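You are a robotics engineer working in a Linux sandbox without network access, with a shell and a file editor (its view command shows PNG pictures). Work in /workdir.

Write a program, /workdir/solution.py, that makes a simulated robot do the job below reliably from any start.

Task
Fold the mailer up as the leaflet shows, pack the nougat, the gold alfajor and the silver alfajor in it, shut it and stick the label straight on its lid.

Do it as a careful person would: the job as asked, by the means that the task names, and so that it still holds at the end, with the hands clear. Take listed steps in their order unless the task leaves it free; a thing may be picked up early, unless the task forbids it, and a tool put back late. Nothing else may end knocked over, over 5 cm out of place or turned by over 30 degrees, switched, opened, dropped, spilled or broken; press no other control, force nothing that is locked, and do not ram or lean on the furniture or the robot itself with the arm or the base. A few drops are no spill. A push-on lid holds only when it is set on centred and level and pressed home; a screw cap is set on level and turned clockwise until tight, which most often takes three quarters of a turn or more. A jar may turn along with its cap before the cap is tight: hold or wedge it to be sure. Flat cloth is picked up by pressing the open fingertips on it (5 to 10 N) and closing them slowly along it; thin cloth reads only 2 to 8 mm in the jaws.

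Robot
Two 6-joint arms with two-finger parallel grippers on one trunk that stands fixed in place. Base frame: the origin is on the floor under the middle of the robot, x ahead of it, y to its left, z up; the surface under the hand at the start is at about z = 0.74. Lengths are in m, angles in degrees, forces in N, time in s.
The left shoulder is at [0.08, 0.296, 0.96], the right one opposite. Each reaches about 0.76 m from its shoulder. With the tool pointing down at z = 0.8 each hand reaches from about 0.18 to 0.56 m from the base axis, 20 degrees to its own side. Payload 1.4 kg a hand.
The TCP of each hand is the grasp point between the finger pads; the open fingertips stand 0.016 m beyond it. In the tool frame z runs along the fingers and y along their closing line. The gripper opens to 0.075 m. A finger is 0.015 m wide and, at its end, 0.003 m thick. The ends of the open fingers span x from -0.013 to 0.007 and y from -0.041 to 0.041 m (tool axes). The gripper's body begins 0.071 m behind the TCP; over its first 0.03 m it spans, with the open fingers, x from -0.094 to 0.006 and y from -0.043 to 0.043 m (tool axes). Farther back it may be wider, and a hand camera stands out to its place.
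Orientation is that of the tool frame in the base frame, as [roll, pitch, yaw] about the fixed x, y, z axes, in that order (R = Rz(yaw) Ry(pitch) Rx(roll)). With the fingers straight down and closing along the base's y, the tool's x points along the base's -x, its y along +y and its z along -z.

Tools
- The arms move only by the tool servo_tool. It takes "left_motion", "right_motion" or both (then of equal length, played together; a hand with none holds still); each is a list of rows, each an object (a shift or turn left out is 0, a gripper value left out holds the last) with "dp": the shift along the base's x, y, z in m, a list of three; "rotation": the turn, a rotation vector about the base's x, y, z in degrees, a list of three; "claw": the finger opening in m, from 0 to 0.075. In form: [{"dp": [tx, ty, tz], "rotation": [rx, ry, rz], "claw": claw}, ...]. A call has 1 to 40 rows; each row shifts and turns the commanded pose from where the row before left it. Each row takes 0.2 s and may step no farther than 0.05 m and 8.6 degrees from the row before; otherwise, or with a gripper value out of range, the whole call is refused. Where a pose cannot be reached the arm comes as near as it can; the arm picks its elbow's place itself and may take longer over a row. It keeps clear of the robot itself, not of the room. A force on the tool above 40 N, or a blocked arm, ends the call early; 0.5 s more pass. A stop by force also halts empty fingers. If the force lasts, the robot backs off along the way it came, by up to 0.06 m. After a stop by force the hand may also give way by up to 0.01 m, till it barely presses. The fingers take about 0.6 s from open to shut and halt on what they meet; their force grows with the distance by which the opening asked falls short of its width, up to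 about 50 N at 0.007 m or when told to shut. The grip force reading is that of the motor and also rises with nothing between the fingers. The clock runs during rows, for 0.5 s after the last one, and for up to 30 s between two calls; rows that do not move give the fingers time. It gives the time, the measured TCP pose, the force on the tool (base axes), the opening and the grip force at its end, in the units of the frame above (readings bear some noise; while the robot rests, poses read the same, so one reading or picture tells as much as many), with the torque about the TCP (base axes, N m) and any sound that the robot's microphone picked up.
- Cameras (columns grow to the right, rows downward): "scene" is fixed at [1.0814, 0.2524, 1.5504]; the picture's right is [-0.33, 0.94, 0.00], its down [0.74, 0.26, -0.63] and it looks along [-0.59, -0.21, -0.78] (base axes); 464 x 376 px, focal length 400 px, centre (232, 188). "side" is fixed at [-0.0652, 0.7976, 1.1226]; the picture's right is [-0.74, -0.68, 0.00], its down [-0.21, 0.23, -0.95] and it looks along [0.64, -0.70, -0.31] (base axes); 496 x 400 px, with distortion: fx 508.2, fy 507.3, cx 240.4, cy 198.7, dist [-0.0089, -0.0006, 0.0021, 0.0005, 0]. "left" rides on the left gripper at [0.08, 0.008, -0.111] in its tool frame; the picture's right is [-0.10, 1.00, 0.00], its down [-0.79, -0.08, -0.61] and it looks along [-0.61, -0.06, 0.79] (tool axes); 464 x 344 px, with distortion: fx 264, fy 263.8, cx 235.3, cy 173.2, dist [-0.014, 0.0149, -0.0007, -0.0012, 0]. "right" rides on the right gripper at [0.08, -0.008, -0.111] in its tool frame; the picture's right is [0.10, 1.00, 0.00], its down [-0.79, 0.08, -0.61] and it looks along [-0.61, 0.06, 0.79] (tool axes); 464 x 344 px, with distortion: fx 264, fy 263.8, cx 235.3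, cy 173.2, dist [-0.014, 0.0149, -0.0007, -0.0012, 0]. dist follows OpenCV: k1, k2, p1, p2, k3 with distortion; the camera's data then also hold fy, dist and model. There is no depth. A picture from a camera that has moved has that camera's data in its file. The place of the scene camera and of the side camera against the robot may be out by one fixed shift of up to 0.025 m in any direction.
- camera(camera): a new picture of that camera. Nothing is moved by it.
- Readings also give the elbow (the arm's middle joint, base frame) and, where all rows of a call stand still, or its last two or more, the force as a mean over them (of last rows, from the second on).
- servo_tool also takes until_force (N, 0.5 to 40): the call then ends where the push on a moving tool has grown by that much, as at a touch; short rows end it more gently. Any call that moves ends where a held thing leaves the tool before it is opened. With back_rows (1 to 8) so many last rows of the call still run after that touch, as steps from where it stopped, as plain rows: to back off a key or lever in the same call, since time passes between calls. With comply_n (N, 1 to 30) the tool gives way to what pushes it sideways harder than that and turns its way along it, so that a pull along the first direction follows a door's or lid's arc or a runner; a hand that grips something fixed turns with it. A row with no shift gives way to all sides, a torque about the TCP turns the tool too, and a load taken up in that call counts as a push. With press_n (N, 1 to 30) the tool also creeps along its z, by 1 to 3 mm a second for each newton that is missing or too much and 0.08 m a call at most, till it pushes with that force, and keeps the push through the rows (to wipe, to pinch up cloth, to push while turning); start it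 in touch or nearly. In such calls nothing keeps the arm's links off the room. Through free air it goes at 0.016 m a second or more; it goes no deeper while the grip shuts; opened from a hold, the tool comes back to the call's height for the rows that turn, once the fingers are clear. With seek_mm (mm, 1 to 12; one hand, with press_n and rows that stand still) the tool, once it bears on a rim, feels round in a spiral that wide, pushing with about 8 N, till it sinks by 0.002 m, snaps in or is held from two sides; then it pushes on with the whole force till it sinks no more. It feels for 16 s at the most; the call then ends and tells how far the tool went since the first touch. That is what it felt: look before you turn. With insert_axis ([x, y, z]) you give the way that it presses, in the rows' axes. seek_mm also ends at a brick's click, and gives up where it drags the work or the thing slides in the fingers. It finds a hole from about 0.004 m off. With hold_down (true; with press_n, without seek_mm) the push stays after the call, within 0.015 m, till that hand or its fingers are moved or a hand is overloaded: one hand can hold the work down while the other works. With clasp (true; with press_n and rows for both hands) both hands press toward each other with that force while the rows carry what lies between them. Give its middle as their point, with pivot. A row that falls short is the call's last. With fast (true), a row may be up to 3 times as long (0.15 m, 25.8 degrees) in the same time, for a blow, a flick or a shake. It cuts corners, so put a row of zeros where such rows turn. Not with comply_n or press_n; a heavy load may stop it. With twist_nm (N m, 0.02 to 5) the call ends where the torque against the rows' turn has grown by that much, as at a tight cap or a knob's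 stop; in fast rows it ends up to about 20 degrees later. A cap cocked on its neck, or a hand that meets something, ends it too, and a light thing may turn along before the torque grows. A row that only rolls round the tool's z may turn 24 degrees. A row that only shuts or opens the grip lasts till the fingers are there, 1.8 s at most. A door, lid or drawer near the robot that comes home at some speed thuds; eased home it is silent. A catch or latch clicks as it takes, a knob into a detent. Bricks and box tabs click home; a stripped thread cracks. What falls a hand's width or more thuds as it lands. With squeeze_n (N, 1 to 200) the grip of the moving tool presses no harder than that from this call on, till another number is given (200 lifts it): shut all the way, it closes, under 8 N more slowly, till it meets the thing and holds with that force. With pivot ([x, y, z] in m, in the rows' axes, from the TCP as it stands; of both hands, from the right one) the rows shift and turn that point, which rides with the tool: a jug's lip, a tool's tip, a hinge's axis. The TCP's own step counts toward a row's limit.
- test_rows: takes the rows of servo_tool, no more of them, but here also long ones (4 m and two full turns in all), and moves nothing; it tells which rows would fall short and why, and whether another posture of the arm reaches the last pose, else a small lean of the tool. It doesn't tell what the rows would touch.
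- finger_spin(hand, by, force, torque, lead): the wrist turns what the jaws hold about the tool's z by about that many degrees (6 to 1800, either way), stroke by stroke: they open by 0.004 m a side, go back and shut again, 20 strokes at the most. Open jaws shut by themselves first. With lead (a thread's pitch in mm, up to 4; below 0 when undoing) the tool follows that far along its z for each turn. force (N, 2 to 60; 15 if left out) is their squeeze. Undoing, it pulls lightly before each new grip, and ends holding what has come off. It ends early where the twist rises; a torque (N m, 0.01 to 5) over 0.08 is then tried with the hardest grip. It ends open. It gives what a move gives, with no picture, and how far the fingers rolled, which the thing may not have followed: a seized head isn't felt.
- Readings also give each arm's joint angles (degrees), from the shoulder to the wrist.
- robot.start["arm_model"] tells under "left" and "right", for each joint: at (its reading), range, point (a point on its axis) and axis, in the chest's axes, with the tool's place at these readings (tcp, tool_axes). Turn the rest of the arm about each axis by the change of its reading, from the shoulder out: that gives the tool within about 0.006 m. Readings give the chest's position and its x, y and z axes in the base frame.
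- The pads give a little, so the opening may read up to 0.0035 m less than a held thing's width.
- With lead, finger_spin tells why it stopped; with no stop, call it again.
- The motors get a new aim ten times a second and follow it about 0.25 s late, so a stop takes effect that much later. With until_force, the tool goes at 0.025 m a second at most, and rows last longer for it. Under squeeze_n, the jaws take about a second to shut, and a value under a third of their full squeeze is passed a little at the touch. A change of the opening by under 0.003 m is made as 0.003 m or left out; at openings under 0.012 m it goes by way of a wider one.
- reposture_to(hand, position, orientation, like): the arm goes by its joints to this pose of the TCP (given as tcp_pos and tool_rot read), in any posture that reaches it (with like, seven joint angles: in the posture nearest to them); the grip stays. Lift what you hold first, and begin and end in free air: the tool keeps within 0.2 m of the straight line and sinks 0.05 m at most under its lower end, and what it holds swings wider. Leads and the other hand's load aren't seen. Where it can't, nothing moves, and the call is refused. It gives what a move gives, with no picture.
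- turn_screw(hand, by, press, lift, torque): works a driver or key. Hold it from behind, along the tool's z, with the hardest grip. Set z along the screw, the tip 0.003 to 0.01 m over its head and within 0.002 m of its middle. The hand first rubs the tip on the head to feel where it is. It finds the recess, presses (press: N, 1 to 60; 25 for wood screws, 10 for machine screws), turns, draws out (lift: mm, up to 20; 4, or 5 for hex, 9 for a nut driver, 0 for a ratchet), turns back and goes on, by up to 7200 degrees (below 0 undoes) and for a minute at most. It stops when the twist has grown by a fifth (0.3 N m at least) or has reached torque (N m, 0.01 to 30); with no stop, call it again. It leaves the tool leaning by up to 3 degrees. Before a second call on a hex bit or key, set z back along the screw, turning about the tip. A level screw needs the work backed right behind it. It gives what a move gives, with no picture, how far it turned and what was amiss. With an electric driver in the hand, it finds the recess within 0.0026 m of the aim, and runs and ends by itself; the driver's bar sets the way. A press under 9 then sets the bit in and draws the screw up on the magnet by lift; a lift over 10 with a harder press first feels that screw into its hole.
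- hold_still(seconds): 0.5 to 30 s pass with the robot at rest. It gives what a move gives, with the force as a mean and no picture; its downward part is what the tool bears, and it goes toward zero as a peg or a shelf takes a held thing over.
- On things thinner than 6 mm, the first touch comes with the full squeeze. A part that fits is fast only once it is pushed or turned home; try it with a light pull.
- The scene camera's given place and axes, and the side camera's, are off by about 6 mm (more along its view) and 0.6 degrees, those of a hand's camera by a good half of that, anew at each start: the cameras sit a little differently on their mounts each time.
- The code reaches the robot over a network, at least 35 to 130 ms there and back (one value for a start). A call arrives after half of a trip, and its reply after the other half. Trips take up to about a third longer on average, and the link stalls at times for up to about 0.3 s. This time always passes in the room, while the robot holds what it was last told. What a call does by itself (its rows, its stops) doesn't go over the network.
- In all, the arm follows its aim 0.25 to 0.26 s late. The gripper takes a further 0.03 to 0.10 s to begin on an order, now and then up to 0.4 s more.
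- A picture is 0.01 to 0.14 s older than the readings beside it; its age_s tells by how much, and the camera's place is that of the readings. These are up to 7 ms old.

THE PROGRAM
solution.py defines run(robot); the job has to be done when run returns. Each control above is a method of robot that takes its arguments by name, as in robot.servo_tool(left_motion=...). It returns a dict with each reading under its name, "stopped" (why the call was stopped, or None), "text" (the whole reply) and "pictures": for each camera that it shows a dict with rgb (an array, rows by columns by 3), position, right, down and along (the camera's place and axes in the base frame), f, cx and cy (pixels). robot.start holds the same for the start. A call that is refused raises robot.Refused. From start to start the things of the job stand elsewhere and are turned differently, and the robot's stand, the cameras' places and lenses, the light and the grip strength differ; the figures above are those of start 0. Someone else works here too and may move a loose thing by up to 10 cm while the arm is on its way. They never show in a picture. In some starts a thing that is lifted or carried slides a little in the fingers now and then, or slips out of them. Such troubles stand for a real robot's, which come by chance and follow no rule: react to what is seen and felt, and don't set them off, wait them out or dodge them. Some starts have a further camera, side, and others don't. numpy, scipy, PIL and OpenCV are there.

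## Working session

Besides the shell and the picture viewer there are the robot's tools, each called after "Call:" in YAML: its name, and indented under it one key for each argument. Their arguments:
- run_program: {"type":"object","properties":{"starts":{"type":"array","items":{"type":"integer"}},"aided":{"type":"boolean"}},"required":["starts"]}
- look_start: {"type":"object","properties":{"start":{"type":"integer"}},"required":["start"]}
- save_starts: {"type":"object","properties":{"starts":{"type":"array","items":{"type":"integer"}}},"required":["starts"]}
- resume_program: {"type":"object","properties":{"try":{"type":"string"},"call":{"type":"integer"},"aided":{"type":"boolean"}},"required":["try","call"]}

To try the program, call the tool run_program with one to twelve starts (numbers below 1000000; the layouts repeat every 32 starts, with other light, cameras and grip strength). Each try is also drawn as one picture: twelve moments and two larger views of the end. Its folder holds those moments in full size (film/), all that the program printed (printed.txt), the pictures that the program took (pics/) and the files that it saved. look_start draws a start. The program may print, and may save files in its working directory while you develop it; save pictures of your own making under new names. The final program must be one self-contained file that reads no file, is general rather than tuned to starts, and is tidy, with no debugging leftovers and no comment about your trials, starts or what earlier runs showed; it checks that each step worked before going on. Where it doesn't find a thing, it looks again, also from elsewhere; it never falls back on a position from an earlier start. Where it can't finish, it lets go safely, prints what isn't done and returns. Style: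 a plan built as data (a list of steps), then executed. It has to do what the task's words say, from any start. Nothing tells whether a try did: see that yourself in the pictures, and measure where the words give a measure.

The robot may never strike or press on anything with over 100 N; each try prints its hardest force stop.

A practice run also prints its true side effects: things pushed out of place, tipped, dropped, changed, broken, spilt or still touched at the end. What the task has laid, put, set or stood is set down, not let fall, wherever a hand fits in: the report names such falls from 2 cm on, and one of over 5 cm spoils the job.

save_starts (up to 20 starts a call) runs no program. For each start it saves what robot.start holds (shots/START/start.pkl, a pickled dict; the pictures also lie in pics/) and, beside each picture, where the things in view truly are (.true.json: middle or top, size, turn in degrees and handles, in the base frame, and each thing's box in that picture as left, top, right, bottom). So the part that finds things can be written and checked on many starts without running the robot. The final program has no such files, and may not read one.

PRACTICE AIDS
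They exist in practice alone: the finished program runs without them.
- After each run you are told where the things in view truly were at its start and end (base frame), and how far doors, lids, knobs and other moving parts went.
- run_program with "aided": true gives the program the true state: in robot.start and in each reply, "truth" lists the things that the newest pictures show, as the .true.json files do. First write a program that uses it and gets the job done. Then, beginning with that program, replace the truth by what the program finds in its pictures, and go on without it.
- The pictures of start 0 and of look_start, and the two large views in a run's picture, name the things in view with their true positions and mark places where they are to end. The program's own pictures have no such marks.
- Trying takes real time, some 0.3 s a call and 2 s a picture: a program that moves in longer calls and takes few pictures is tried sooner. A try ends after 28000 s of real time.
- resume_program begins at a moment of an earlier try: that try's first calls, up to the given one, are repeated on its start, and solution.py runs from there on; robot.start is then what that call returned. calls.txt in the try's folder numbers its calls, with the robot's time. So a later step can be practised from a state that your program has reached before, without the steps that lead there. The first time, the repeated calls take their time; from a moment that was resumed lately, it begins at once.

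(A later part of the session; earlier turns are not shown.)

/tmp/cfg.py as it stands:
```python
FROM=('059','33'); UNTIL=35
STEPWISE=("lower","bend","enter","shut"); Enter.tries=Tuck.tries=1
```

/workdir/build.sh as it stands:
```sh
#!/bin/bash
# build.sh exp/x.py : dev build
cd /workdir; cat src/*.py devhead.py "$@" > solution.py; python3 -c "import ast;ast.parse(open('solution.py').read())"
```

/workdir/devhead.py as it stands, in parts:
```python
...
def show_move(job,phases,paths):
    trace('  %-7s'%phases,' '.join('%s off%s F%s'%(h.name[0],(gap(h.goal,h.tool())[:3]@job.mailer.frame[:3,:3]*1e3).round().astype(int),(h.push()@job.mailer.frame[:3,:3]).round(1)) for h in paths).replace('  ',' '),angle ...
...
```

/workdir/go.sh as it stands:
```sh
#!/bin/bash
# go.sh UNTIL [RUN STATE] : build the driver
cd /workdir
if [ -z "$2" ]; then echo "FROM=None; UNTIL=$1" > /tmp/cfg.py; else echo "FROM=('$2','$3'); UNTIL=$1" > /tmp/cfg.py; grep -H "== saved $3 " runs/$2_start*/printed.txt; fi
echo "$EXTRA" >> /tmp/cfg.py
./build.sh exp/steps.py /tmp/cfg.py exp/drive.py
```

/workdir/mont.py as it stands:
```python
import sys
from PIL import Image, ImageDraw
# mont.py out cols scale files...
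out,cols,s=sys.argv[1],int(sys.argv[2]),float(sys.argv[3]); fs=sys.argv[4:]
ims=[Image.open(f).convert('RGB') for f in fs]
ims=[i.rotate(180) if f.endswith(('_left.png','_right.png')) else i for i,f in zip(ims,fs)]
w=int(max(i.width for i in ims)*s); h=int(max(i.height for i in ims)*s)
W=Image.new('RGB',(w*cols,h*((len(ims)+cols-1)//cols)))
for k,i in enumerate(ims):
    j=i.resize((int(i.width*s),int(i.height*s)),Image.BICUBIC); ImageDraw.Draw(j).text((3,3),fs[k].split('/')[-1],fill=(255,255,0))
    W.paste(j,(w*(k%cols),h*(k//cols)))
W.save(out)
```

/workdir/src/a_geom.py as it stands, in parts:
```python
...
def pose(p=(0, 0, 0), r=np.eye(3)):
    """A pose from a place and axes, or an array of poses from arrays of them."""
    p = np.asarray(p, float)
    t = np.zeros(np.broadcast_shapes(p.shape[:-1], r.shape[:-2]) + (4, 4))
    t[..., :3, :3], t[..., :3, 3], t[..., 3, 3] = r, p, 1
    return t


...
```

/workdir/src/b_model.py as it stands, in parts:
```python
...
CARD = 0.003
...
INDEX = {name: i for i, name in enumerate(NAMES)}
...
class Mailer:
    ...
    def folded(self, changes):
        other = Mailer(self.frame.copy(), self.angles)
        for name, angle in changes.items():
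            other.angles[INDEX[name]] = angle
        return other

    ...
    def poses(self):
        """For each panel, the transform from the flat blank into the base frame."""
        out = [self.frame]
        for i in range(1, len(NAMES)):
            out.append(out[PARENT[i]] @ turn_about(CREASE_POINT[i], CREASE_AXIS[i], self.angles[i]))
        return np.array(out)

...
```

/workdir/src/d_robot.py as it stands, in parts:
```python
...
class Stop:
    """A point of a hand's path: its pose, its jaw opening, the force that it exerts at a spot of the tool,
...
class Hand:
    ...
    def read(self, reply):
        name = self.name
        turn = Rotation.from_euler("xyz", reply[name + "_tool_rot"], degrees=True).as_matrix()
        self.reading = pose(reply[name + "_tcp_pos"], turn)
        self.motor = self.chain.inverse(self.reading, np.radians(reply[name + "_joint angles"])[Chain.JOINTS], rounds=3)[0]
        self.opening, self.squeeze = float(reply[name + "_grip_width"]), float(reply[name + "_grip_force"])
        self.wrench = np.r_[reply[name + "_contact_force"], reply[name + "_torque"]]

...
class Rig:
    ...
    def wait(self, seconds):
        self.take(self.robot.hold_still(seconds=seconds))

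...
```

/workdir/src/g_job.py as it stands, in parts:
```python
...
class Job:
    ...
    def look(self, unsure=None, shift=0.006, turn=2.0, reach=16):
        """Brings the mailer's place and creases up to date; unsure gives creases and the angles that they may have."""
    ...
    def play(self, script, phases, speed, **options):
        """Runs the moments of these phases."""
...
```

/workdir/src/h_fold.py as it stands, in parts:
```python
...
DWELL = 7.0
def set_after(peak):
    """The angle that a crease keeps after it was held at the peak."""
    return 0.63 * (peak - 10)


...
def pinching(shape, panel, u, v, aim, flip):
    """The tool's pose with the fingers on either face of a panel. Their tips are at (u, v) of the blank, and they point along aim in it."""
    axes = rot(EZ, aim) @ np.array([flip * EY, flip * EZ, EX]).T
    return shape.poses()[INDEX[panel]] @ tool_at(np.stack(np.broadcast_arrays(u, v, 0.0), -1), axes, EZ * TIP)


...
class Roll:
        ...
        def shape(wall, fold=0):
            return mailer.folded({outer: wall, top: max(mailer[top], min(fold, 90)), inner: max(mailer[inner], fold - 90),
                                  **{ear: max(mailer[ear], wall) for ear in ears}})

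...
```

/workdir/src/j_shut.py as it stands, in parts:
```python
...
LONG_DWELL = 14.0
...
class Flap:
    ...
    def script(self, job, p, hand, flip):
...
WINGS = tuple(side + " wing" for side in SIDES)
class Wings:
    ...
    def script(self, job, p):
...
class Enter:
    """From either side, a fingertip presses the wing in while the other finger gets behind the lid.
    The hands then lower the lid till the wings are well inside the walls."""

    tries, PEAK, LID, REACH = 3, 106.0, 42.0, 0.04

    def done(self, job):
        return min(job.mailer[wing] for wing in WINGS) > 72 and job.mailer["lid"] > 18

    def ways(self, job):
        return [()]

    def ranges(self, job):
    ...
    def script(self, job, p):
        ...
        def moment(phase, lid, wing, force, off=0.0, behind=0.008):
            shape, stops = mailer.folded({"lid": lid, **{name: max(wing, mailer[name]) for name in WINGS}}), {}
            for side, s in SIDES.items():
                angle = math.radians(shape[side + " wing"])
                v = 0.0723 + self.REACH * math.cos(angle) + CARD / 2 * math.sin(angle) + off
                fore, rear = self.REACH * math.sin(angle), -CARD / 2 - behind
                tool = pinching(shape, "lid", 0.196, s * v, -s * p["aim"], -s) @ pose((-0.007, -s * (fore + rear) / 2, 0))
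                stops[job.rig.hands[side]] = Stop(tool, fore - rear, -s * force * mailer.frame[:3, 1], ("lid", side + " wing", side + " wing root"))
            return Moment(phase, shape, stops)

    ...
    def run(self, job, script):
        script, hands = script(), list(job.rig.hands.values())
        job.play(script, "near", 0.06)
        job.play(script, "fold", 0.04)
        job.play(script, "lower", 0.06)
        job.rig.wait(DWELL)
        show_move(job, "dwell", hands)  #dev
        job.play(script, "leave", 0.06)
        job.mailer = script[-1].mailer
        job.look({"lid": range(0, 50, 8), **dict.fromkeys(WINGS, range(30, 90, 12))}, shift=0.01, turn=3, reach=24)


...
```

```bash
cd /workdir && cat src/f_plan.py src/g_job.py devhead.py
```

```text
# ---------------------------------------------------------------- keeping clear

def gripper_balls():
    """Balls that fill the shut gripper: centres in the tool frame, radii, and the side of the finger (or 0)."""
    balls = []
    heights, backs, fronts, thicknesses = np.array(FINGER_SECTIONS)[::-1].T
    for z in (0.0145, 0.009, 0.002, -0.007, -0.018, -0.031, -0.046, -0.066):
        back, front, radius = (np.interp(z, heights, part) for part in (backs, fronts, thicknesses / 2))
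        for x in np.linspace(back + radius, front - radius, 2 if z > -0.01 else 3 if z > -0.05 else 4):
            balls += [(x, s * radius, z, radius, s) for s in (1, -1)]
    balls += [(x, y, -0.085, 0.016, 0) for x in (-0.083, -0.045, -0.007) for y in (-0.029, 0.029)]
    balls += [(-0.044, 0, -0.12, 0.035, 0), (-0.044, 0, -0.166, 0.04, 0), (0.015, 0, -0.128, 0.016, 0), (0.055, 0, -0.128, 0.016, 0)]
    balls += [(0.095, y, -0.119, 0.022, 0) for y in (-0.008, 0.008)]
    balls = np.array(balls)
    return balls[:, :3], balls[:, 3], balls[:, 4]


BALL_CENTRE, BALL_RADIUS, BALL_SIDE = gripper_balls()
ARM_BALLS = np.array([(0, 0, 0, 1), (0, 0, 1, 0), (0, 0.25, 0.75, 0), (0, 0.5, 0.5, 0), (0, 0.75, 0.25, 0), (0, 1, 0, 0)])
RADII = np.r_[BALL_RADIUS, 0.04, 0.045, 0.04, 0.04, 0.045, 0.055]
ON_FINGER = np.r_[BALL_SIDE != 0, np.zeros(len(ARM_BALLS), bool)]
ON_TIP = ON_FINGER & (np.resize(BALL_CENTRE[:, 2], len(RADII)) > -0.035)
ROOM = np.r_[np.clip(0.2 * (np.linalg.norm(BALL_CENTRE - EZ * TIP, axis=1) - 0.007), 0, 0.016), [0.02] * len(ARM_BALLS)]
COARSE = (RADII > 0.009) | (np.arange(len(RADII)) % 6 < 2)
TRUNK = (pose((0, 0, 0.9)), vec(0.06, 0.06, 0.5))
PEDESTAL = (pose((0, 0, 0.5)), vec(0.146, 0.45, 0.35))


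def panel_boxes():
    """Boxes that fill the panels of the flat blank: name, panel number, pose and half sizes."""
    boxes = []
    for i, name in enumerate(NAMES):
        low, high = OUTLINES[i].min(0), OUTLINES[i].max(0)
        if name.endswith("wing"):
            side = np.sign(low[1])
            low[0], high[0] = 0.168, 0.218
            boxes.append((name + " root", i, pose((0.1645, side * 0.1, 0), rot(EZ, side * 50)), vec(0.03, 0.02, CARD / 2)))
        boxes.append((name, i, pose((low + high) / 2), (high - low + EZ * CARD) / 2))
    return boxes


PANEL_BOXES = panel_boxes()


def solids_of(mailer):
    """The panels that stand off the table, as boxes by name: pose and half sizes."""
    poses = mailer.poses()
    return {name: (poses[i] @ place, halves) for name, i, place, halves in PANEL_BOXES
            if poses[i, 2, 2] < 0.999 or poses[i, 2, 3] > TABLE + 0.01}


def posed_balls(hand, tools, claw):
    """Centres of an arm's balls for an array of poses, and how far its joints go into their last degrees."""
    q, bones = hand.chain.postures(tools)
    centres = (BALL_CENTRE + np.outer(BALL_SIDE, EY) * np.asarray(claw)[..., None, None] / 2) @ np.swapaxes(tools[..., :3, :3], -1, -2) + tools[..., None, :3, 3]
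    low, high = hand.limits(0.15)
    return np.concatenate([centres, ARM_BALLS @ bones], -2), np.maximum(np.maximum(low - q, q - high), 0) / 0.13


def crowding(centres, solids, touch, extra=0.0, radii=RADII):
    """For each ball, how much of the room it should have is taken: 0 for none, 1 where it runs into something."""
    room = ROOM + extra
    taken = (room - (centres[..., 2] - radii - TABLE)) / (room + 0.008) * ~(ON_FINGER & ("table" in touch))
    if solids:
        frames, halves = (np.array(part) for part in zip(*solids.values()))
        axes = frames[:, :3, :3].transpose(1, 2, 0).reshape(3, -1).astype(np.float32)
        origins = np.einsum("bji,bj->ib", frames[:, :3, :3], frames[:, :3, 3]).astype(np.float32)
        beyond = np.abs((centres.astype(np.float32) @ axes).reshape(*centres.shape[:-1], 3, -1) - origins) - halves.T.astype(np.float32)
        distance = np.sqrt((np.maximum(beyond, 0) ** 2).sum(-2)) + np.minimum(beyond.max(-2), 0) - radii[:, None]
        allowed = ON_FINGER[:, None] & np.array([name in touch for name in solids])
        wanted = np.where(allowed, 0, np.asarray(room)[..., None] + 0.004)
        share = (wanted - distance) / (wanted + np.where(allowed, 0.006, 0.001))
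        taken = np.maximum(taken, (share * ~(ON_TIP[:, None] & ("all" in touch))).max(-1))
    return np.maximum(taken, 0)


def widened(centres, tools, claw):
    """The balls with the jaws wide open, as the robot takes them when it keeps clear of itself."""
    sides = np.r_[BALL_SIDE, np.zeros(len(ARM_BALLS))][:, None]
    return centres + sides * (tools[..., :3, 1] * (0.0375 - np.asarray(claw)[..., None] / 2))[..., None, :]


def cramping(wide):
    """The same against the robot's pedestal."""
    beyond = np.abs(wide[..., :len(BALL_SIDE), :] - PEDESTAL[0][:3, 3]) - PEDESTAL[1]
    distance = np.linalg.norm(np.maximum(beyond, 0), axis=-1) + np.minimum(beyond.max(-1), 0) - BALL_RADIUS
    return np.maximum((0.04 - distance + np.where(BALL_SIDE == 0, 0.008, 0.02)) / 0.025, 0).max(-1, keepdims=True)


def jostling(one, other, extra=0.0):
    """The same between the two arms."""
    one, other = one[..., COARSE, :], other[..., COARSE, :]
    squared = (one ** 2).sum(-1)[..., None] + (other ** 2).sum(-1)[..., None, :] - 2 * one @ np.swapaxes(other, -1, -2)
    distance = np.sqrt(np.maximum(squared, 0)) - RADII[COARSE] - RADII[COARSE, None]
    return np.maximum((0.03 + extra - distance.min(-1)) / (0.03 + extra), 0)


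class Moment:
    """A moment of a planned action: its phase, the mailer's shape, and the stops of the hands that move."""

    def __init__(self, phase, mailer, stops):
        self.phase, self.mailer, self.stops = phase, mailer, stops


def judge(script, solids, still):
    """The cost of a list of moments, and its worst tightness: beyond 1 it cannot be run. Still are hands that stay put."""
    cost, worst, placed = 0, 0, {}
    wide = {hand: posed_balls(hand, hand.tool(), 0.075)[0] for hand in still}
    for moment in script:
        around, parts = {**solids, **solids_of(moment.mailer)}, []
        for hand, stop in moment.stops.items():
            centres, strain = posed_balls(hand, stop.tool, stop.claw)
            placed[hand] = (centres, stop.touch)
            wide[hand] = widened(centres, stop.tool, stop.claw)
            parts += [strain, cramping(wide[hand])]
        parts += [crowding(centres, around, touch) for centres, touch in placed.values()]
        if len(wide) == 2:
            parts.append(jostling(*wide.values()))
        for part in parts:
            cost = cost + part.max(-1) ** 2 + 0.1 * (part ** 2).sum(-1)
            worst = np.maximum(worst, part.max(-1))
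        if judge.verbose and max(p.max() for p in parts) > judge.verbose:  #dev
            trace("  key", moment.phase, [h.name for h in moment.stops], [(round(float(p.max()), 2), int(p.argmax())) for p in parts], culprits(placed, around))  #dev
    return cost, worst


judge.verbose = False  #dev
RANDOM = np.random.default_rng(1)


def choose(rate, ranges, rounds=6, count=160):
    """The parameters within their ranges that rate best. A range is (low, high) or (low, liked, high)."""
    low, high = (np.array([r[k] for r in ranges.values()], float) for k in (0, -1))
    liked = np.array([r[1] if len(r) == 3 else np.nan for r in ranges.values()])
    trial = RANDOM.uniform(low, high, (2 * count, len(low)))
    for _ in range(rounds):
        cost, worst = rate(dict(zip(ranges, trial.T)))
        cost = cost + np.nansum(((trial - liked) / (high - low + 1e-9)) ** 2, 1)
        order = np.argsort(cost)[:count // 8]
        elite, best = trial[order], (float(cost[order[0]]), float(worst[order[0]]), dict(zip(ranges, trial[order[0]])))
        parents = elite[RANDOM.integers(len(elite), size=(3, count))]
        fresh = (parents[0] + elite[0]) / 2 + 0.6 * (parents[1] - parents[2]) + RANDOM.normal(0, 0.025, parents[0].shape) * (high - low)
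        trial = np.vstack([elite[:4], np.clip(fresh, low, high)])
    return best


def route(hand, stop, other, solids):
    """Stops that take a hand to this one by its joints, round everything; None if there is no such way."""
    begin, end = hand.joints(), hand.solve(stop.tool)[0]
    claw = max(hand.opening, stop.claw or 0)
    still = posed_balls(other, other.tool(), 0.075)[0]
    radii = RADII + 0.028 * (hand.carries is not None) * (np.arange(len(RADII)) < 4)
    shares = np.linspace(0, 1, 25)
    blend = np.array([np.interp(shares, (0, 0.33, 0.67, 1), row) for row in np.eye(4)]).T
    extra = 0.015 * np.minimum(np.minimum(shares, 1 - shares) * 5, 1)[:, None]

    def corners(p):
        bulge = np.stack(list(p.values()), -1).reshape(-1, 2, 6)
        return np.linspace(begin, end, 4) + np.pad(bulge, ((0, 0), (1, 1), (0, 0)))

    def tightness(q):
        tools = hand.chain.tools(q)
        centres, strain = posed_balls(hand, tools, claw)
        wide = widened(centres, tools, claw)
        taken = np.maximum(crowding(centres, solids, (), extra, radii).max(-1), jostling(wide, still, 2 * extra).max(-1))
        return np.maximum(taken, np.maximum(strain.max(-1), cramping(wide)[..., 0]) * 0.8)

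    def rate(p):
        q = corners(p)
        taken = tightness(blend @ q)
        taken = taken - np.maximum(np.maximum(direct[0] * (1 - shares * 8), direct[-1] * (shares * 8 - 7)) - 0.3, 0)
        return (np.maximum(taken, 0) ** 3).sum(1) + 0.15 * np.linalg.norm(np.diff(q, axis=1), axis=2).sum(1), taken[:, 1:-1].max(1)

    direct = tightness(begin + (end - begin) * shares[:, None])
    if direct.max() < 0.25:
        return [stop]
    for span in (0.3, 0.7):
        cost, worst, p = choose(rate, {k: (-span, 0, span) for k in range(12)}, 6, 48)
        if worst < 0.8:
            return [stop.but(tool=tool) for tool in hand.chain.tools(corners(p)[0, 1:3])] + [stop]
    trace("no route", hand.name, worst, direct.round(1))  #dev
    return None


# ---------------------------------------------------------------- the job's state

class Thing:
    """A loose thing that is to be packed."""

    def __init__(self, frame, halves):
        self.frame, self.halves, self.round = frame, halves, halves[0] == halves[1]

    def fits(self, opening):
        return abs(opening - 2 * self.halves[1]) < 0.007


class Job:
    """What is known of the mailer and the things round it, and the moves that every step needs."""

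    def __init__(self, rig):
        self.rig, self.mailer = rig, None
        self.fixtures = {"trunk": TRUNK}
        self.things, self.kept = {}, []

    def other(self, hand):
        return self.rig.left if hand is self.rig.right else self.rig.right

    def solids(self, ignored=()):
        return {**self.fixtures, **{name: (thing.frame, thing.halves) for name, thing in self.things.items() if name not in ignored}}

    def handy_place(self, hand):
        return apply(self.mailer.frame, (0.03, hand.side * 0.22, 0))

    def overhang(self):
        return self.edge - apply(self.mailer.frame, (-LID_HINGE, 0, 0))[0]

    def place_for_blank(self):
        return pose(EX * (self.overhang() - 0.03)) @ self.mailer.frame

    def place_for_box(self):
        return pose((0.425, 0.0, TABLE + CARD / 2), rot(EZ, -4))

    def follow(self, motion):
        """Takes the mailer to have slid over the table with a hand."""
        frame = motion @ self.mailer.frame
        self.mailer = Mailer(pose((*frame[:2, 3], TABLE + CARD / 2), rot(EZ, yaw_of(frame))), self.mailer.angles)

    def look(self, unsure=None, shift=0.006, turn=2.0, reach=16):
        """Brings the mailer's place and creases up to date; unsure gives creases and the angles that they may have."""
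        views = [self.rig.view(name) for name in self.rig.fixed[:1] + list(SIDES)]
        slack = {name: 2.5 for name in NAMES[1:] if abs(self.mailer[name]) > 1}
        for name, angles in (unsure or {}).items():
            expected = self.mailer[name]
            self.mailer = min((self.mailer.folded({name: angle}) for angle in [expected, *angles]),
                              key=lambda shape: mismatch(views, shape) + 3e-6 * abs(shape[name] - expected))
            slack[name] = 8
        fit = Fit(views, self.mailer, shift, turn, slack).run(reach)
        self.mailer = fit.mailer
        report(self, fit)  #dev
        return fit

    def travel(self, stops):
        """Takes the hands to these stops through free air, one after the other."""
        waiting = list(stops)
        for _ in range(4):
            around = {**self.solids(), **solids_of(self.mailer)}
            for hand in waiting[:]:
                way = route(hand, stops[hand], self.other(hand), around)
                if way and self.rig.move({hand: way}, 0.25, free=True, jaws=hand.carries is None):
                    waiting.remove(hand)
            if not waiting:
                return
            aside = self.other(waiting[0])
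            way = aside not in self.kept and route(aside, parked(aside), waiting[0], around)
            if way:
                self.rig.move({aside: way}, 0.25, free=True, jaws=aside.carries is None)
                waiting += [aside] if aside in stops and aside not in waiting else []
        raise Unfinished("no free way for the hands")

    def play(self, script, phases, speed, **options):
        """Runs the moments of these phases."""
        moments = [moment for moment in script if moment.phase in phases.split()]
        if phases in STEPWISE and len(moments) > 1:  #dev
            return all([self.play([moment], phases, speed, **options) for moment in moments])  #dev
        paths = {hand: [] for moment in moments for hand in moment.stops}
        for moment in moments:
            for hand, path in paths.items():
                path.append(moment.stops.get(hand, path[-1] if path else hand.held()))
        done = self.rig.move(paths, speed, **options)
        show_move(self, phases, paths)  #dev
        return done

    def plan(self, action):
        """The best way of doing an action: its tightness, its parameters and its hands."""
        plans = []
        for way in action.ways(self):
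            plans.append((*choose(lambda p: judge(action.script(self, p, *way), self.solids(getattr(action, "ignores", ())), self.kept), action.ranges(self, *way)), way))
            if plans[-1][1] < 0.65:
                break
        cost, worst, p, way = min(plans, key=lambda plan: plan[0])
        show_plan(self, action, plans, cost, worst, p, way)  #dev
        return worst, p, way

    def approach(self, action):
        """Plans an action, takes the hands to its start and looks again. Returns its script, and its way."""
        worst, p, way = self.plan(action)
        if worst > 1.3:
            raise Unfinished("the hands cannot get at it")
        starts = action.script(self, p, *way)[0].stops
        idle = [hand for hand in self.rig.hands.values() if hand not in starts and hand not in self.kept]
        self.travel({**{hand: parked(hand) for hand in idle if np.linalg.norm(gap(hand.goal, parked(hand).tool)) > 0.01}, **starts})
        action.look(self) if hasattr(action, "look") else self.look()
        return lambda: action.script(self, p, *way), way

    def perform(self, action):
        script, way = self.approach(action)
        action.run(self, script, *way)

# ---- development only
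import pickle, os, time, json
np.set_printoptions(precision=4, suppress=True, linewidth=200)
T0 = time.time(); SPENT={'t':0}
def trace(*a):
    print(*a, flush=True)
class Counted:
    """robot proxy which counts the calls"""
    def __init__(self, robot, n=0):
        self.r, self.n, self.start, self.Refused, self.truth, self.sounds = robot, n, robot.start, robot.Refused, {}, []
        self.note(robot.start)
    def note(self, rep):
        for t in rep.get('truth', []) or []: self.truth[t['name']] = t
        self.fresh = {t['name']: t for t in rep.get('truth', []) or []}
    def __getattr__(self, k):
        if k.startswith('__'): raise AttributeError(k)
        def f(**kw):
            t=time.time(); rep = getattr(self.r, k)(**kw); self.n += 1; self.note(rep); e=SPENT.setdefault(k,[0,0,0,0]); e[0]+=1; e[1]+=time.time()-t; e[2]+=len(rep.get('pictures') or {}); e[3]+=rep.get('time',0) and rep['time']-SPENT['t']; SPENT['t']=rep.get('time',SPENT['t'])
            for line in rep['text'].split('\n'):
                if not line.startswith(('time', 'left_', 'right_', 'chest', 'left joints', 'right joints', 'taken', 'truth', 'stops so far')) and k != 'camera':
                    trace('   [%d %s] %s' % (self.n, k, line[:220]))
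            return rep
        return f
def save(obj, tag):
    while os.path.exists('state_%s.pkl' % tag): tag += 'x'
    rig = obj if isinstance(obj, Rig) else obj.rig
    r = rig.robot; rig.robot = None
    d = {'obj': obj, 'n': r.n, 'truth': r.truth}
    import copyreg, io
    class P(pickle.Pickler):
        def reducer_override(self, o):
            if type(o).__name__ in DEVCLASSES and not isinstance(o, type):
                return (getattr, (_Ref(type(o).__name__), 'blank'), o.__dict__)
            if isinstance(o, _Ref): return (__import__('operator').itemgetter(0), ([o],))
            return NotImplemented
        def persistent_id(self, o):
            return o.name if isinstance(o, _Ref) else None
    P(open('state_%s.pkl' % tag, 'wb')).dump(d); rig.robot = r
    trace('== saved', tag, 'call', r.n, 'sim %.0f' % rig.reply['time'], 'real %.0f' % (time.time() - T0), {k:np.round(v).astype(int).tolist() for k,v in SPENT.items() if k!='t'})
DEVCLASSES = ('Rig', 'Hand', 'Chain', 'Mailer', 'View', 'Job', 'Thing', 'Fit')
class _Ref:
    def __init__(self, name): self.name = name
    @property
    def blank(self): c = globals()[self.name]; return c.__new__(c)
def load_state(path):
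    class U(pickle.Unpickler):
        def persistent_load(self, name): return _Ref(name)
    return U(open(path, 'rb')).load()
def load(robot, path):
    d = load_state(path); obj = d['obj']; rig = obj if isinstance(obj, Rig) else obj.rig
    rig.robot = Counted(robot, d['n']); rig.robot.truth = {**d['truth'], **rig.robot.truth}
    for h in rig.hands.values():
        if not hasattr(h,'touch'): h.touch=()
        if not hasattr(h,'load'): h.load=np.r_[h.force,0,0,0]
    if getattr(obj,'kept',0) is None: obj.kept=[]
    if not hasattr(rig,'clicks'): rig.clicks=0
    for h in rig.hands.values():
        if not hasattr(h,'carries'): h.carries=h.grip=None
    if not isinstance(obj,Rig) and not hasattr(obj,'things'):
        obj.things={n:Thing(*obj.fixtures.pop(n)) for n in ('nougat','gold alfajor','silver alfajor')}
    return obj
def short(n):
    return ''.join({'left':'L','right':'R','front':'f','back':'b','outer':'o','inner':'i','top':'t','ear':'e','wall':'','lid':'lid','wing':'w','tuck':'','flap':'flap','mailer':''}.get(w,w) for w in n.split())
WATCH=[]
def angles(rig):
    T=rig.robot.fresh; m=T.get('mailer')
    return ' '.join('%s%.0f'%(short(k),t['now']) for k,t in sorted(T.items()) if 'now' in t and abs(t['now'])>=0.5 and (abs(t['now']-90)>2.5 or 'lid' in k or 'flap' in k))+''.join(' %s%s'%(k[:4],t['centre']) for k,t in T.items() if k in WATCH)+(' M%s %.0f'%(m['centre'],m['yaw']+90) if m else '')
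def tip_at(point, axes, at=(0, 0, 0.0146)):
    return pose(np.asarray(point) - axes @ np.asarray(at, float), axes)
TRUE_NAME={'front':'mailer front wall','back':'mailer back wall','lid':'mailer lid','flap':'mailer tuck flap'}
for _s in SIDES: TRUE_NAME.update({f'{_s} front ear':f'mailer {_s} front ear',f'{_s} back ear':f'mailer {_s} back ear',f'{_s} outer':f'mailer {_s} outer wall',f'{_s} top':f'mailer {_s} wall top',f'{_s} inner':f'mailer {_s} inner wall',f'{_s} wing':f'mailer {_s} lid wing'})
def true_pose(m): return pose([*m['centre'][:2],0.7415],rot(EZ,m['yaw']+90))
def report(job,fit):
    T=job.rig.robot.fresh; M=job.mailer; out=''
    if 'mailer' in T and hasattr(job,'to_mine'):
        g=gap(job.to_mine@true_pose(T['mailer']),M.frame); out='err %.1f %.1f %.1f'%(g[0]*1e3,g[1]*1e3,math.degrees(g[5]))
    for n in NAMES[1:]:
        t=T.get(TRUE_NAME[n],{}).get('now')
        if (abs(M[n])>1 or (t and abs(t)>1.5)) and not (abs(M[n]-90)<3.5 and (t is None or abs(t-90)<2.5) and 'lid' not in TRUE_NAME[n]): out+=' %s %.0f/%s'%(short(TRUE_NAME[n]),M[n],'?' if t is None else '%.0f'%t)
    trace('  look',fit.agreement,out)
def show_plan(job,action,plans,cost,worst,p,way):
    trace('PLAN',type(action).__name__,getattr(action,'panel',getattr(action,'name','')),[getattr(w,'name',w) for w in way],'cost %.2f worst %.2f'%(cost,worst),len(plans),' '.join('%s=%.3g'%kv for kv in p.items()),'call',getattr(job.rig.robot,'n',0))
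    if worst>0.97:
        judge.verbose=max(0.7,worst-0.05); judge(action.script(job,p,*way),job.solids(getattr(action,'ignores',())),job.kept); judge.verbose=False
def true_fixtures(job,T):
    job.to_mine=X=job.mailer.frame@inv(true_pose(T['mailer']))
    for n in ('label feeder','label','nougat','gold alfajor','silver alfajor'):
        if n in T:
            b=(X@pose(T[n]['centre'],rot(EZ,T[n]['yaw'])),np.array(T[n]['size'])/2)
            if n.startswith('label'): job.fixtures[n]=b
            else: job.things[n]=Thing(*b)
def true_find(job,name):
    for c in ['scene']+list(SIDES): job.rig.view(c)
    t=job.rig.robot.truth[name]; job.things[name].frame=job.to_mine@pose(t['centre'],rot(EZ,t['yaw'])); trace('  found',name,t['centre'],t['yaw'],name in job.rig.robot.fresh)
if not hasattr(Job,'find'): Job.find=true_find
def upgrade(rig):
    for h in rig.hands.values():
        c=Chain(rig.robot.start['arm_model'][h.name],np.array(rig.robot.start['chest position'])) if 'arm_model' in rig.robot.start else None
        if not hasattr(h,'force'): h.force=np.zeros(3)

def culprits(placed,around):
    out=[]
    for h,(c,touch) in placed.items():
        v={n:float(crowding(c,{n:b},touch+('table',)).max()) for n,b in around.items()}; v['table']=float(crowding(c,{},touch).max())
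        n=max(v,key=v.get)
        if v[n]>0.6: out.append(h.name[0]+':'+n)
    return out
def show_move(job,phases,paths):
    trace('  %-7s'%phases,' '.join('%s off%s F%s'%(h.name[0],(gap(h.goal,h.tool())[:3]@job.mailer.frame[:3,:3]*1e3).round().astype(int),(h.push()@job.mailer.frame[:3,:3]).round(1)) for h in paths).replace('  ',' '),angles(job.rig))
def start_number():
    return int(os.getcwd().split('start')[-1])
def all_truth(robot):
    T={}
    import glob
    for f in glob.glob('/workdir/shots/%d/pics/*.true.json'%(start_number()%32)):
        for t in json.load(open(f))['things']: T.setdefault(t['name'],t)
    T.update(robot.truth); return T
STEPWISE=()
```

```bash
cd /workdir && EXTRA='STEPWISE=("lower","bend","enter","shut"); Enter.tries=Tuck.tries=1' ./go.sh 35 059 33
```

```text
runs/059_start14/printed.txt:== saved 33 call 472 sim 978 real 152 {'servo_tool': [7, 43, 0, 962], 'camera': [6, 5, 6, 0], 'hold_still': [2, 20, 0, 16]}
```

Call:
resume_program:
  try: "059_start14"
  call: 472
  aided: true

```text
start 14: the program ran to its end; ended at 1041 s after 17 calls; force stops 0; side effects: none; picture: runs/061_start14/film.png
truly, at the start (base frame, m): mailer middle [0.456, 0.097, 0.741], turned -85.0 degrees; nougat middle [0.643, 0.29, 0.748], turned -30.0 degrees; mailer inside top [0.46, 0.097, 0.743], turned -85.0 degrees; gold alfajor middle [0.465, -0.243, 0.749], turned -52.0 degrees; silver alfajor middle [0.514, -0.333, 0.749], turned 104.0 degrees; label middle [0.549, -0.16, 0.815], turned -93.0 degrees; mailer front wall middle [0.366, 0.089, 0.741], turned to -0.0 degrees (shut 90.0, open 0.0); mailer left front ear middle [0.358, 0.193, 0.741], turned to -0.0 degrees (shut 90.0, open 0.0); mailer right inner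 wall middle [0.473, -0.102, 0.741], turned to 0.0 degrees (shut 90.0, open 0.0); mailer left outer wall middle [0.445, 0.216, 0.741], turned to -0.0 degrees (shut 90.0, open 0.0); mailer right front ear middle [0.376, -0.015, 0.741], turned to -0.0 degrees (shut 90.0, open 0.0); mailer right wall top middle [0.469, -0.063, 0.741], turned to 0.0 degrees (shut 90.0, open 0.0); mailer left wall top middle [0.442, 0.256, 0.741], turned to 0.0 degrees (shut 90.0, open 0.0); mailer right outer wall middle [0.466, -0.023, 0.741], turned to -0.0 degrees (shut 90.0, open 0.0); mailer left inner wall middle [0.439, 0.295, 0.741], turned to 0.0 degrees (shut 90.0, open 0.0); label feeder middle [0.59, -0.163, 0.777], turned -93.0 degrees
truly, at the end (base frame, m): mailer middle [0.429, -0.008, 0.741], turned -91.0 degrees; nougat middle [0.43, -0.051, 0.751], turned -5.0 degrees; silver alfajor middle [0.426, 0.01, 0.77], turned 94.0 degrees; label middle [0.549, -0.16, 0.815], turned -93.0 degrees; mailer left lid wing middle [0.439, 0.068, 0.854], turned to 81.6 degrees (shut 90.0, open 0.0); mailer right lid wing middle [0.437, -0.084, 0.854], turned to 81.7 degrees (shut 90.0, open 0.0); mailer left wall top middle [0.43, 0.072, 0.815], turned to 90.1 degrees (shut 90.0, open 0.0); mailer right wall top middle [0.427, -0.088, 0.815], turned to 88.7 degrees (shut 90.0, open 0.0); mailer left outer wall middle [0.43, 0.075, 0.778], turned to 89.6 degrees (shut 90.0, open 0.0); mailer left inner wall middle [0.43, 0.068, 0.779], turned to 89.4 degrees (shut 90.0, open 0.0); mailer left front ear middle [0.399, 0.072, 0.777], turned to 89.5 degrees (shut 90.0, open 0.0); mailer right outer wall middle [0.427, -0.092, 0.778], turned to 89.6 degrees (shut 90.0, open 0.0); mailer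 right inner wall middle [0.428, -0.084, 0.779], turned to 90.7 degrees (shut 90.0, open 0.0); mailer lid middle [0.463, -0.009, 0.864], turned to 19.0 degrees (shut 90.0, open 0.0); mailer tuck flap middle [0.415, -0.008, 0.927], turned to 45.0 degrees (shut 90.0, open 0.0); mailer front wall middle [0.374, -0.007, 0.778], turned to 89.6 degrees (shut 90.0, open 0.0)
truly, parts that move: mailer front wall turns from 90 (shut) to 0 (open) degrees: -0 at the start, -0 to 89.6 on the way, 89.6 at the end; mailer left front ear turns from 90 (shut) to 0 (open) degrees: -0 at the start, -0 to 89.5 on the way, 89.5 at the end; mailer right inner wall turns from 90 (shut) to 0 (open) degrees: 0 at the start, 0 to 90.7 on the way, 90.7 at the end; mailer left outer wall turns from 90 (shut) to 0 (open) degrees: -0 at the start, -0 to 89.6 on the way, 89.6 at the end; mailer right front ear turns from 90 (shut) to 0 (open) degrees: -0 at the start, -0 to 89.5 on the way, 89.5 at the end; mailer right wall top turns from 90 (shut) to 0 (open) degrees: 0 at the start, 0 to 88.7 on the way, 88.7 at the end; mailer left wall top turns from 90 (shut) to 0 (open) degrees: 0 at the start, 0 to 90.1 on the way, 90.1 at the end; mailer right outer wall turns from 90 (shut) to 0 (open) degrees: -0 at the start, -0 to 89.6 on the way, 89.6 at the end
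PLAN Enter  [] cost 2.77 worst 0.57 1 aim=110 call 472
  look [(129, 194), (104, 133), (134, 168)] err -1.8 -0.8 -0.1 flap 46/44 Lo 94/90 Llidw 46/47 Rlidw 46/48
  near    l off[0 1 0] F[ 0.4 -0.3 -0.2] r off[-2 -1 1] F[ 0.1 0.4 -0.4] Llidw47 lid-1 Rlidw48 flap44 M[0.432, -0.01, 0.741] -3
  fold    l off[-2 -2 1] F[ 0.5 -1.7 -0.1] r off[-3 3 3] F[ 0.5 1.3 -0.4] Llidw108 lid-2 Rlidw106 flap44 M[0.432, -0.01, 0.741] -3
  lower   l off[-1 -2 0] F[ 0. -1.5 -0.1] r off[-2 2 2] F[ 0.2 1.3 -0.2] Llidw110 lid2 Rlidw107 flap45 M[0.432, -0.01, 0.741] -3
  lower   l off[-1 -1 1] F[ 0.4 -2.1 -0.4] r off[-1 1 3] F[ 0.3 2.1 -0.8] Llidw110 lid8 Rlidw107 flap45 M[0.43, -0.01, 0.742] -2
  lower   l off[ 2 -1 4] F[ 0.6 -2.5 -0.6] r off[1 1 7] F[ 0.6 2.9 -1.4] Llidw111 lid14 Rlidw109 flap45 M[0.429, -0.01, 0.742] -2
  lower   l off[-1 -1 4] F[ 0.3 -2.1 -0.3] r off[0 1 6] F[ 1.2 3.2 -1.6] Llidw112 lid26 Rlidw109 flap45 M[0.428, -0.009, 0.742] -2
  lower   l off[ 0 -2 5] F[ 1.5 -3.1 -0.7] r off[0 2 7] F[ 1.5 3. -1.6] Llidw112 lid35 Rlidw112 flap45 M[0.428, -0.009, 0.741] -2
  dwell   l off[ 0 -2 5] F[ 1. -2.5 -0.7] r off[-1 3 7] F[ 1.  2.4 -1.5] Llidw113 lid36 Rlidw112 flap45 M[0.428, -0.009, 0.741] -2
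  leave   l off[0 1 0] F[ 1.3 -1.4 -0.9] r off[-2 0 1] F[ 0.7 0.7 -0.4] Llidw82 lid19 Rlidw82 flap45 M[0.429, -0.008, 0.741] -1
  look [(90, 157), (114, 156), (65, 133)] err 0.2 0.7 0.4 lid 17/19 flap 47/45 Llidw 72/82 Rt 86/89 Rlidw 67/82
UNFINISHED 33 not done
```

```bash
cd /workdir && ls runs/061_start14/pics | tail -8 && python3 mont.py /tmp/m.png 3 1.3 $(ls runs/061_start14/pics/*.png | tail -3)
```

```text
545_right.json
545_right.png
555_scene.json
555_scene.png
556_left.json
556_left.png
557_right.json
557_right.png
```

View /tmp/m.png

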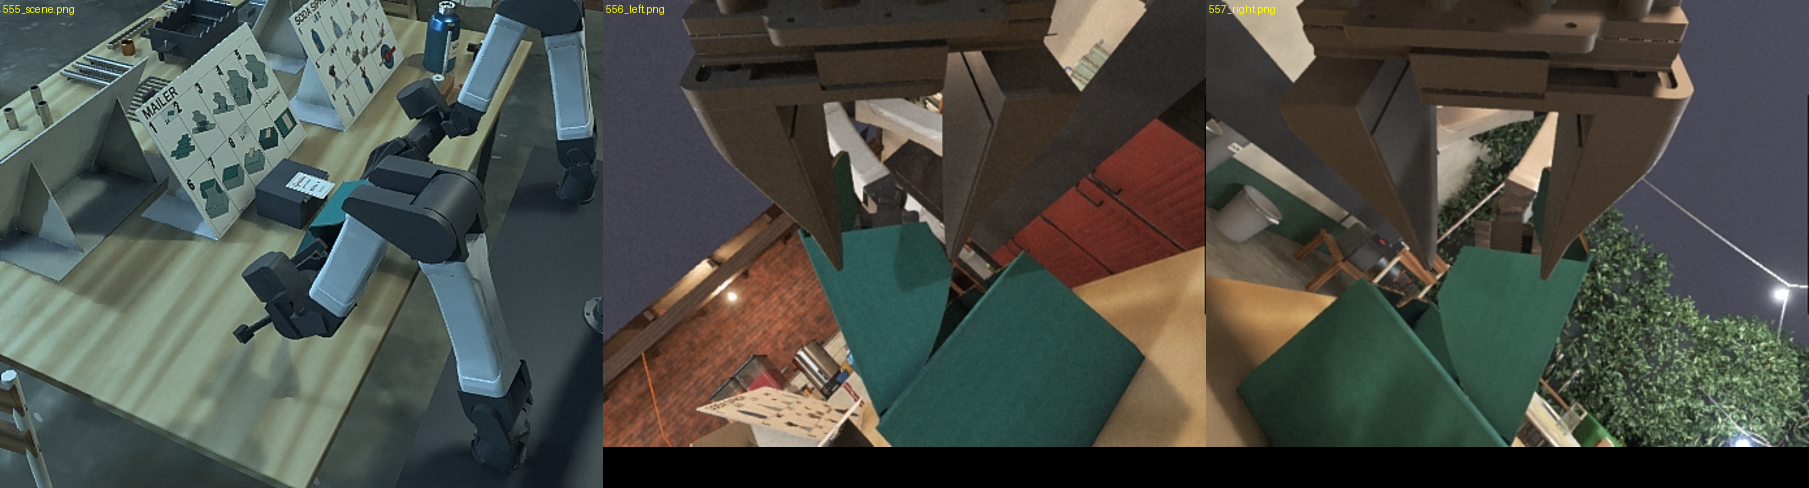

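```bash
cd /workdir && python3 - <<'E'
import re
s=open('src/j_shut.py').read()
s=s.replace("tries, PEAK, LID, REACH = 3, 106.0, 42.0, 0.04","tries, PEAK, LID = 3, 106.0, 54.0")
s=s.replace("""        return min(job.mailer[wing] for wing in WINGS) > 72 and job.mailer["lid"] > 18""","""        return min(job.mailer[wing] for wing in WINGS) > 62 and job.mailer["lid"] > 18""")
s=s.replace("""                angle = math.radians(shape[side + " wing"])
                v = 0.0723 + self.REACH * math.cos(angle) + CARD / 2 * math.sin(angle) + off
                fore, rear = self.REACH * math.sin(angle), -CARD / 2 - behind
                tool = pinching(shape, "lid", 0.196, s * v, -s * p["aim"], -s) @ pose((-0.007, -s * (fore + rear) / 2, 0))
                stops[job.rig.hands[side]] = Stop(tool, fore - rear, -s * force * mailer.frame[:3, 1], ("lid", side + " wing", side + " wing root"))
""","""                angle, reach = math.radians(shape[side + " wing"]), np.interp(lid, (30, self.LID), (0.04, 0.032))
                v = 0.0723 + reach * math.cos(angle) + CARD / 2 * math.sin(angle) + off
                fore, rear = reach * math.sin(angle), -CARD / 2 - behind
                tool = pinching(shape, "lid", 0.196, s * v, -s * p["aim"], -s) @ pose((-0.007, -s * (fore + rear) / 2, 0))
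                push = force * (-s * mailer.frame[:3, 1] + lid / 90 * shape.poses()[INDEX["lid"], :3, 2])
                stops[job.rig.hands[side]] = Stop(tool, fore - rear, push, ("lid", side + " wing", side + " wing root"))
""")
s=s.replace("""        job.rig.wait(DWELL)
        show_move(job, "dwell", hands)  #dev
        job.play(script, "leave", 0.06)
        job.mailer = script[-1].mailer
        job.look({"lid": range(0, 50, 8), **dict.fromkeys(WINGS, range(30, 90, 12))}, shift=0.01, turn=3, reach=24)""","""        job.rig.wait(LONG_DWELL)
        show_move(job, "dwell", hands)  #dev
        job.play(script, "leave", 0.06)
        job.mailer = script[-1].mailer.folded({"lid": set_after(self.LID), **dict.fromkeys(WINGS, 85)})
        job.look({"lid": range(0, 50, 8)}, shift=0.01, turn=3, reach=24)""")
open('src/j_shut.py','w').write(s)
E
grep -n "def set_after" -A4 src/h_fold.py; grep -n "^DWELL\|DWELL =" src/h_fold.py; EXTRA='STEPWISE=("bend","enter","shut"); Enter.tries=Tuck.tries=1' ./go.sh 35 059 33
```

```text
109:def set_after(peak):
110-    """The angle that a crease keeps after it was held at the peak."""
111-    return 0.63 * (peak - 10)
112-
113-
106:DWELL = 7.0
runs/059_start14/printed.txt:== saved 33 call 472 sim 978 real 152 {'servo_tool': [7, 43, 0, 962], 'camera': [6, 5, 6, 0], 'hold_still': [2, 20, 0, 16]}
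```

Call:
resume_program:
  try: "059_start14"
  call: 472
  aided: true

```text
start 14: the program ran to its end; ended at 1119 s after 36 calls; force stops 0; side effects: none; picture: runs/062_start14/film.png
truly, at the start (base frame, m): mailer middle [0.456, 0.097, 0.741], turned -85.0 degrees; nougat middle [0.643, 0.29, 0.748], turned -30.0 degrees; mailer inside top [0.46, 0.097, 0.743], turned -85.0 degrees; gold alfajor middle [0.465, -0.243, 0.749], turned -52.0 degrees; silver alfajor middle [0.514, -0.333, 0.749], turned 104.0 degrees; label middle [0.549, -0.16, 0.815], turned -93.0 degrees; mailer front wall middle [0.366, 0.089, 0.741], turned to -0.0 degrees (shut 90.0, open 0.0); mailer left front ear middle [0.358, 0.193, 0.741], turned to -0.0 degrees (shut 90.0, open 0.0); mailer right inner wall middle [0.473, -0.102, 0.741], turned to 0.0 degrees (shut 90.0, open 0.0); mailer left outer wall middle [0.445, 0.216, 0.741], turned to -0.0 degrees (shut 90.0, open 0.0); mailer right front ear middle [0.376, -0.015, 0.741], turned to -0.0 degrees (shut 90.0, open 0.0); mailer right wall top middle [0.469, -0.063, 0.741], turned to 0.0 degrees (shut 90.0, open 0.0); mailer left wall top middle [0.442, 0.256, 0.741], turned to 0.0 degrees (shut 90.0, open 0.0); mailer right outer wall middle [0.466, -0.023, 0.741], turned to -0.0 degrees (shut 90.0, open 0.0); mailer left inner wall middle [0.439, 0.295, 0.741], turned to 0.0 degrees (shut 90.0, open 0.0); label feeder middle [0.59, -0.163, 0.777], turned -93.0 degrees
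truly, at the end (base frame, m): gold alfajor middle [0.435, 0.009, 0.752], turned -84.0 degrees; silver alfajor middle [0.438, 0.009, 0.77], turned 95.0 degrees; label middle [0.549, -0.16, 0.815], turned -93.0 degrees; mailer tuck flap middle [0.368, -0.01, 0.843], turned to 44.2 degrees (shut 90.0, open 0.0); mailer lid middle [0.447, -0.009, 0.835], turned to 66.1 degrees (shut 90.0, open 0.0); mailer front wall middle [0.389, -0.01, 0.778], turned to 91.0 degrees (shut 90.0, open 0.0); mailer left lid wing middle [0.437, 0.063, 0.81], turned to 88.8 degrees (shut 90.0, open 0.0); mailer right lid wing middle [0.437, -0.082, 0.81], turned to 88.8 degrees (shut 90.0, open 0.0); mailer left wall top middle [0.442, 0.071, 0.815], turned to 90.0 degrees (shut 90.0, open 0.0); mailer right wall top middle [0.443, -0.09, 0.815], turned to 88.6 degrees (shut 90.0, open 0.0); mailer left inner wall middle [0.442, 0.067, 0.779], turned to 89.5 degrees (shut 90.0, open 0.0); mailer left outer wall middle [0.442, 0.074, 0.778], turned to 89.6 degrees (shut 90.0, open 0.0); mailer right outer wall middle [0.443, -0.093, 0.778], turned to 89.6 degrees (shut 90.0, open 0.0); mailer back wall middle [0.496, -0.009, 0.778], turned to 91.0 degrees (shut 90.0, open 0.0); label feeder middle [0.59, -0.163, 0.777], turned -93.0 degrees; steel spout middle [0.341, -0.675, 0.764], turned -90.0 degrees
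truly, parts that move: mailer front wall turns from 90 (shut) to 0 (open) degrees: -0 at the start, -0 to 91.1 on the way, 91 at the end; mailer left front ear turns from 90 (shut) to 0 (open) degrees: -0 at the start, -0 to 89.5 on the way, 89.5 at the end; mailer right inner wall turns from 90 (shut) to 0 (open) degrees: 0 at the start, 0 to 90.8 on the way, 90.8 at the end; mailer left outer wall turns from 90 (shut) to 0 (open) degrees: -0 at the start, -0 to 89.6 on the way, 89.6 at the end; mailer right front ear turns from 90 (shut) to 0 (open) degrees: -0 at the start, -0 to 89.5 on the way, 89.5 at the end; mailer right wall top turns from 90 (shut) to 0 (open) degrees: 0 at the start, 0 to 88.7 on the way, 88.6 at the end; mailer left wall top turns from 90 (shut) to 0 (open) degrees: 0 at the start, 0 to 90.1 on the way, 90 at the end; mailer right outer wall turns from 90 (shut) to 0 (open) degrees: -0 at the start, -0 to 89.6 on the way, 89.6 at the end
46/47 Rt 86/89 Rlidw 47/48
  near    l off[-1 1 0] F[ 0.5 -0.5 -0.3] r off[-1 -1 2] F[ 0.2 1. -1. ] Llidw47 lid-1 Rlidw48 flap44 M[0.432, -0.01, 0.741] -3
  fold    l off[-3 -2 0] F[ 0.4 -1.5 0.1] r off[-4 2 2] F[ 0.5 1.7 -0.8] Llidw109 lid-2 Rlidw105 flap45 M[0.431, -0.01, 0.742] -3
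  lower   l off[-5 -3 1] F[ 1.1 -2.5 -1.5] r off[-8 5 1] F[ 1.4 2. -1.9] Llidw117 lid52 Rlidw116 flap45 M[0.427, -0.009, 0.741] -2
  dwell   l off[-6 -3 0] F[ 0.3 -1.6 -1.4] r off[-8 5 1] F[ 0.8 1.4 -1.8] Llidw117 lid52 Rlidw116 flap45 M[0.427, -0.009, 0.741] -2
  leave   l off[-1 0 1] F[ 0.9 -0.9 -0.3] r off[-2 1 0] F[-0.9 -1.1 0.6] Llidw88 lid34 Rlidw88 flap45 M[0.428, -0.007, 0.741] -1
  look [(64, 141), (109, 130), (71, 119)] err -0.5 0.7 0.5 lid 34/34 flap 45/45 Llidw 85/88 Rt 86/89 Rlidw 85/88
== saved 34 call 485 sim 1042 real 86 {'servo_tool': [6, 36, 0, 1028], 'camera': [6, 5, 6, 0], 'hold_still': [1, 17, 0, 15]}
PLAN Tuck  ['left', -1] cost 0.20 worst 0.06 1 v=0.00058 pitch=27.7 call 485
  look [(278, 310), (146, 152), (203, 219)] err -0.2 -4.3 -0.3 lid 34/34 flap 45/45 Llidw 85/88 Rt 86/89 Rlidw 85/88
  near    l off[-1 2 -2] F[ 0. -0.1 0.2] Llidw88 lid34 Rlidw88 flap48 M[0.428, -0.007, 0.741] -1
  bend    l off[-1 3 -1] F[ 0.1 -0.4 -0.7] Llidw88 lid34 Rlidw88 flap53 M[0.428, -0.007, 0.741] -1
  bend    l off[-3 3 0] F[ 0.3 -0.5 -1.7] Llidw88 lid41 Rlidw88 flap62 M[0.428, -0.007, 0.741] -1
  bend    l off[-8 4 1] F[ 1.5 -1.1 -2.8] Llidw88 lid51 Rlidw88 flap73 M[0.429, -0.007, 0.741] -1
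  bend    l off[-10  3  0] F[ 2.6 -1.2 -3.2] Llidw89 lid56 Rlidw89 flap77 M[0.437, -0.009, 0.741] -2
  enter   l off[-6 1 -1] F[ 2.2 -1. -2.9] Llidw89 lid66 Rlidw89 flap73 M[0.442, -0.009, 0.741] 0
  enter   l off[-5 1 0] F[ 2.7 -1.2 -3.1] Llidw89 lid71 Rlidw89 flap70 M[0.442, -0.009, 0.741] 0
  enter   l off[-4 1 1] F[ 3. -1.7 -3.7] Llidw89 lid76 Rlidw89 flap68 M[0.442, -0.009, 0.741] 0
  shut    l off[ 8 -1 4] F[-1. -0.4 -1.3] Llidw89 lid70 Rlidw89 flap55 M[0.443, -0.009, 0.741] 0
  shut    l off[ 6 -2 2] F[-0.7 0.3 -2.1] Llidw89 lid82 Rlidw89 flap55 M[0.443, -0.009, 0.741] 0
  shut    l off[ 5 -2 5] F[ 0.1 -0.2 -9.1] Llidw89 lid86 Rlidw89 flap44 M[0.443, -0.009, 0.741] 0
  dwell   l off[ 5 -2 4] F[-0. -0.1 -8.8] Llidw89 lid87 Rlidw89 flap41 M[0.443, -0.009, 0.741] 0
  leave   l off[-2 0 1] F[ 0.3 -0.2 -0.2] Llidw89 lid66 Rlidw89 flap44 M[0.443, -0.009, 0.741] 0
  look [(218, 238), (122, 126), (232, 244)]  lid 65/66 flap 44/44 Llidw 85/89 Rt 86/89 Rlidw 85/89
UNFINISHED 34 not done
```

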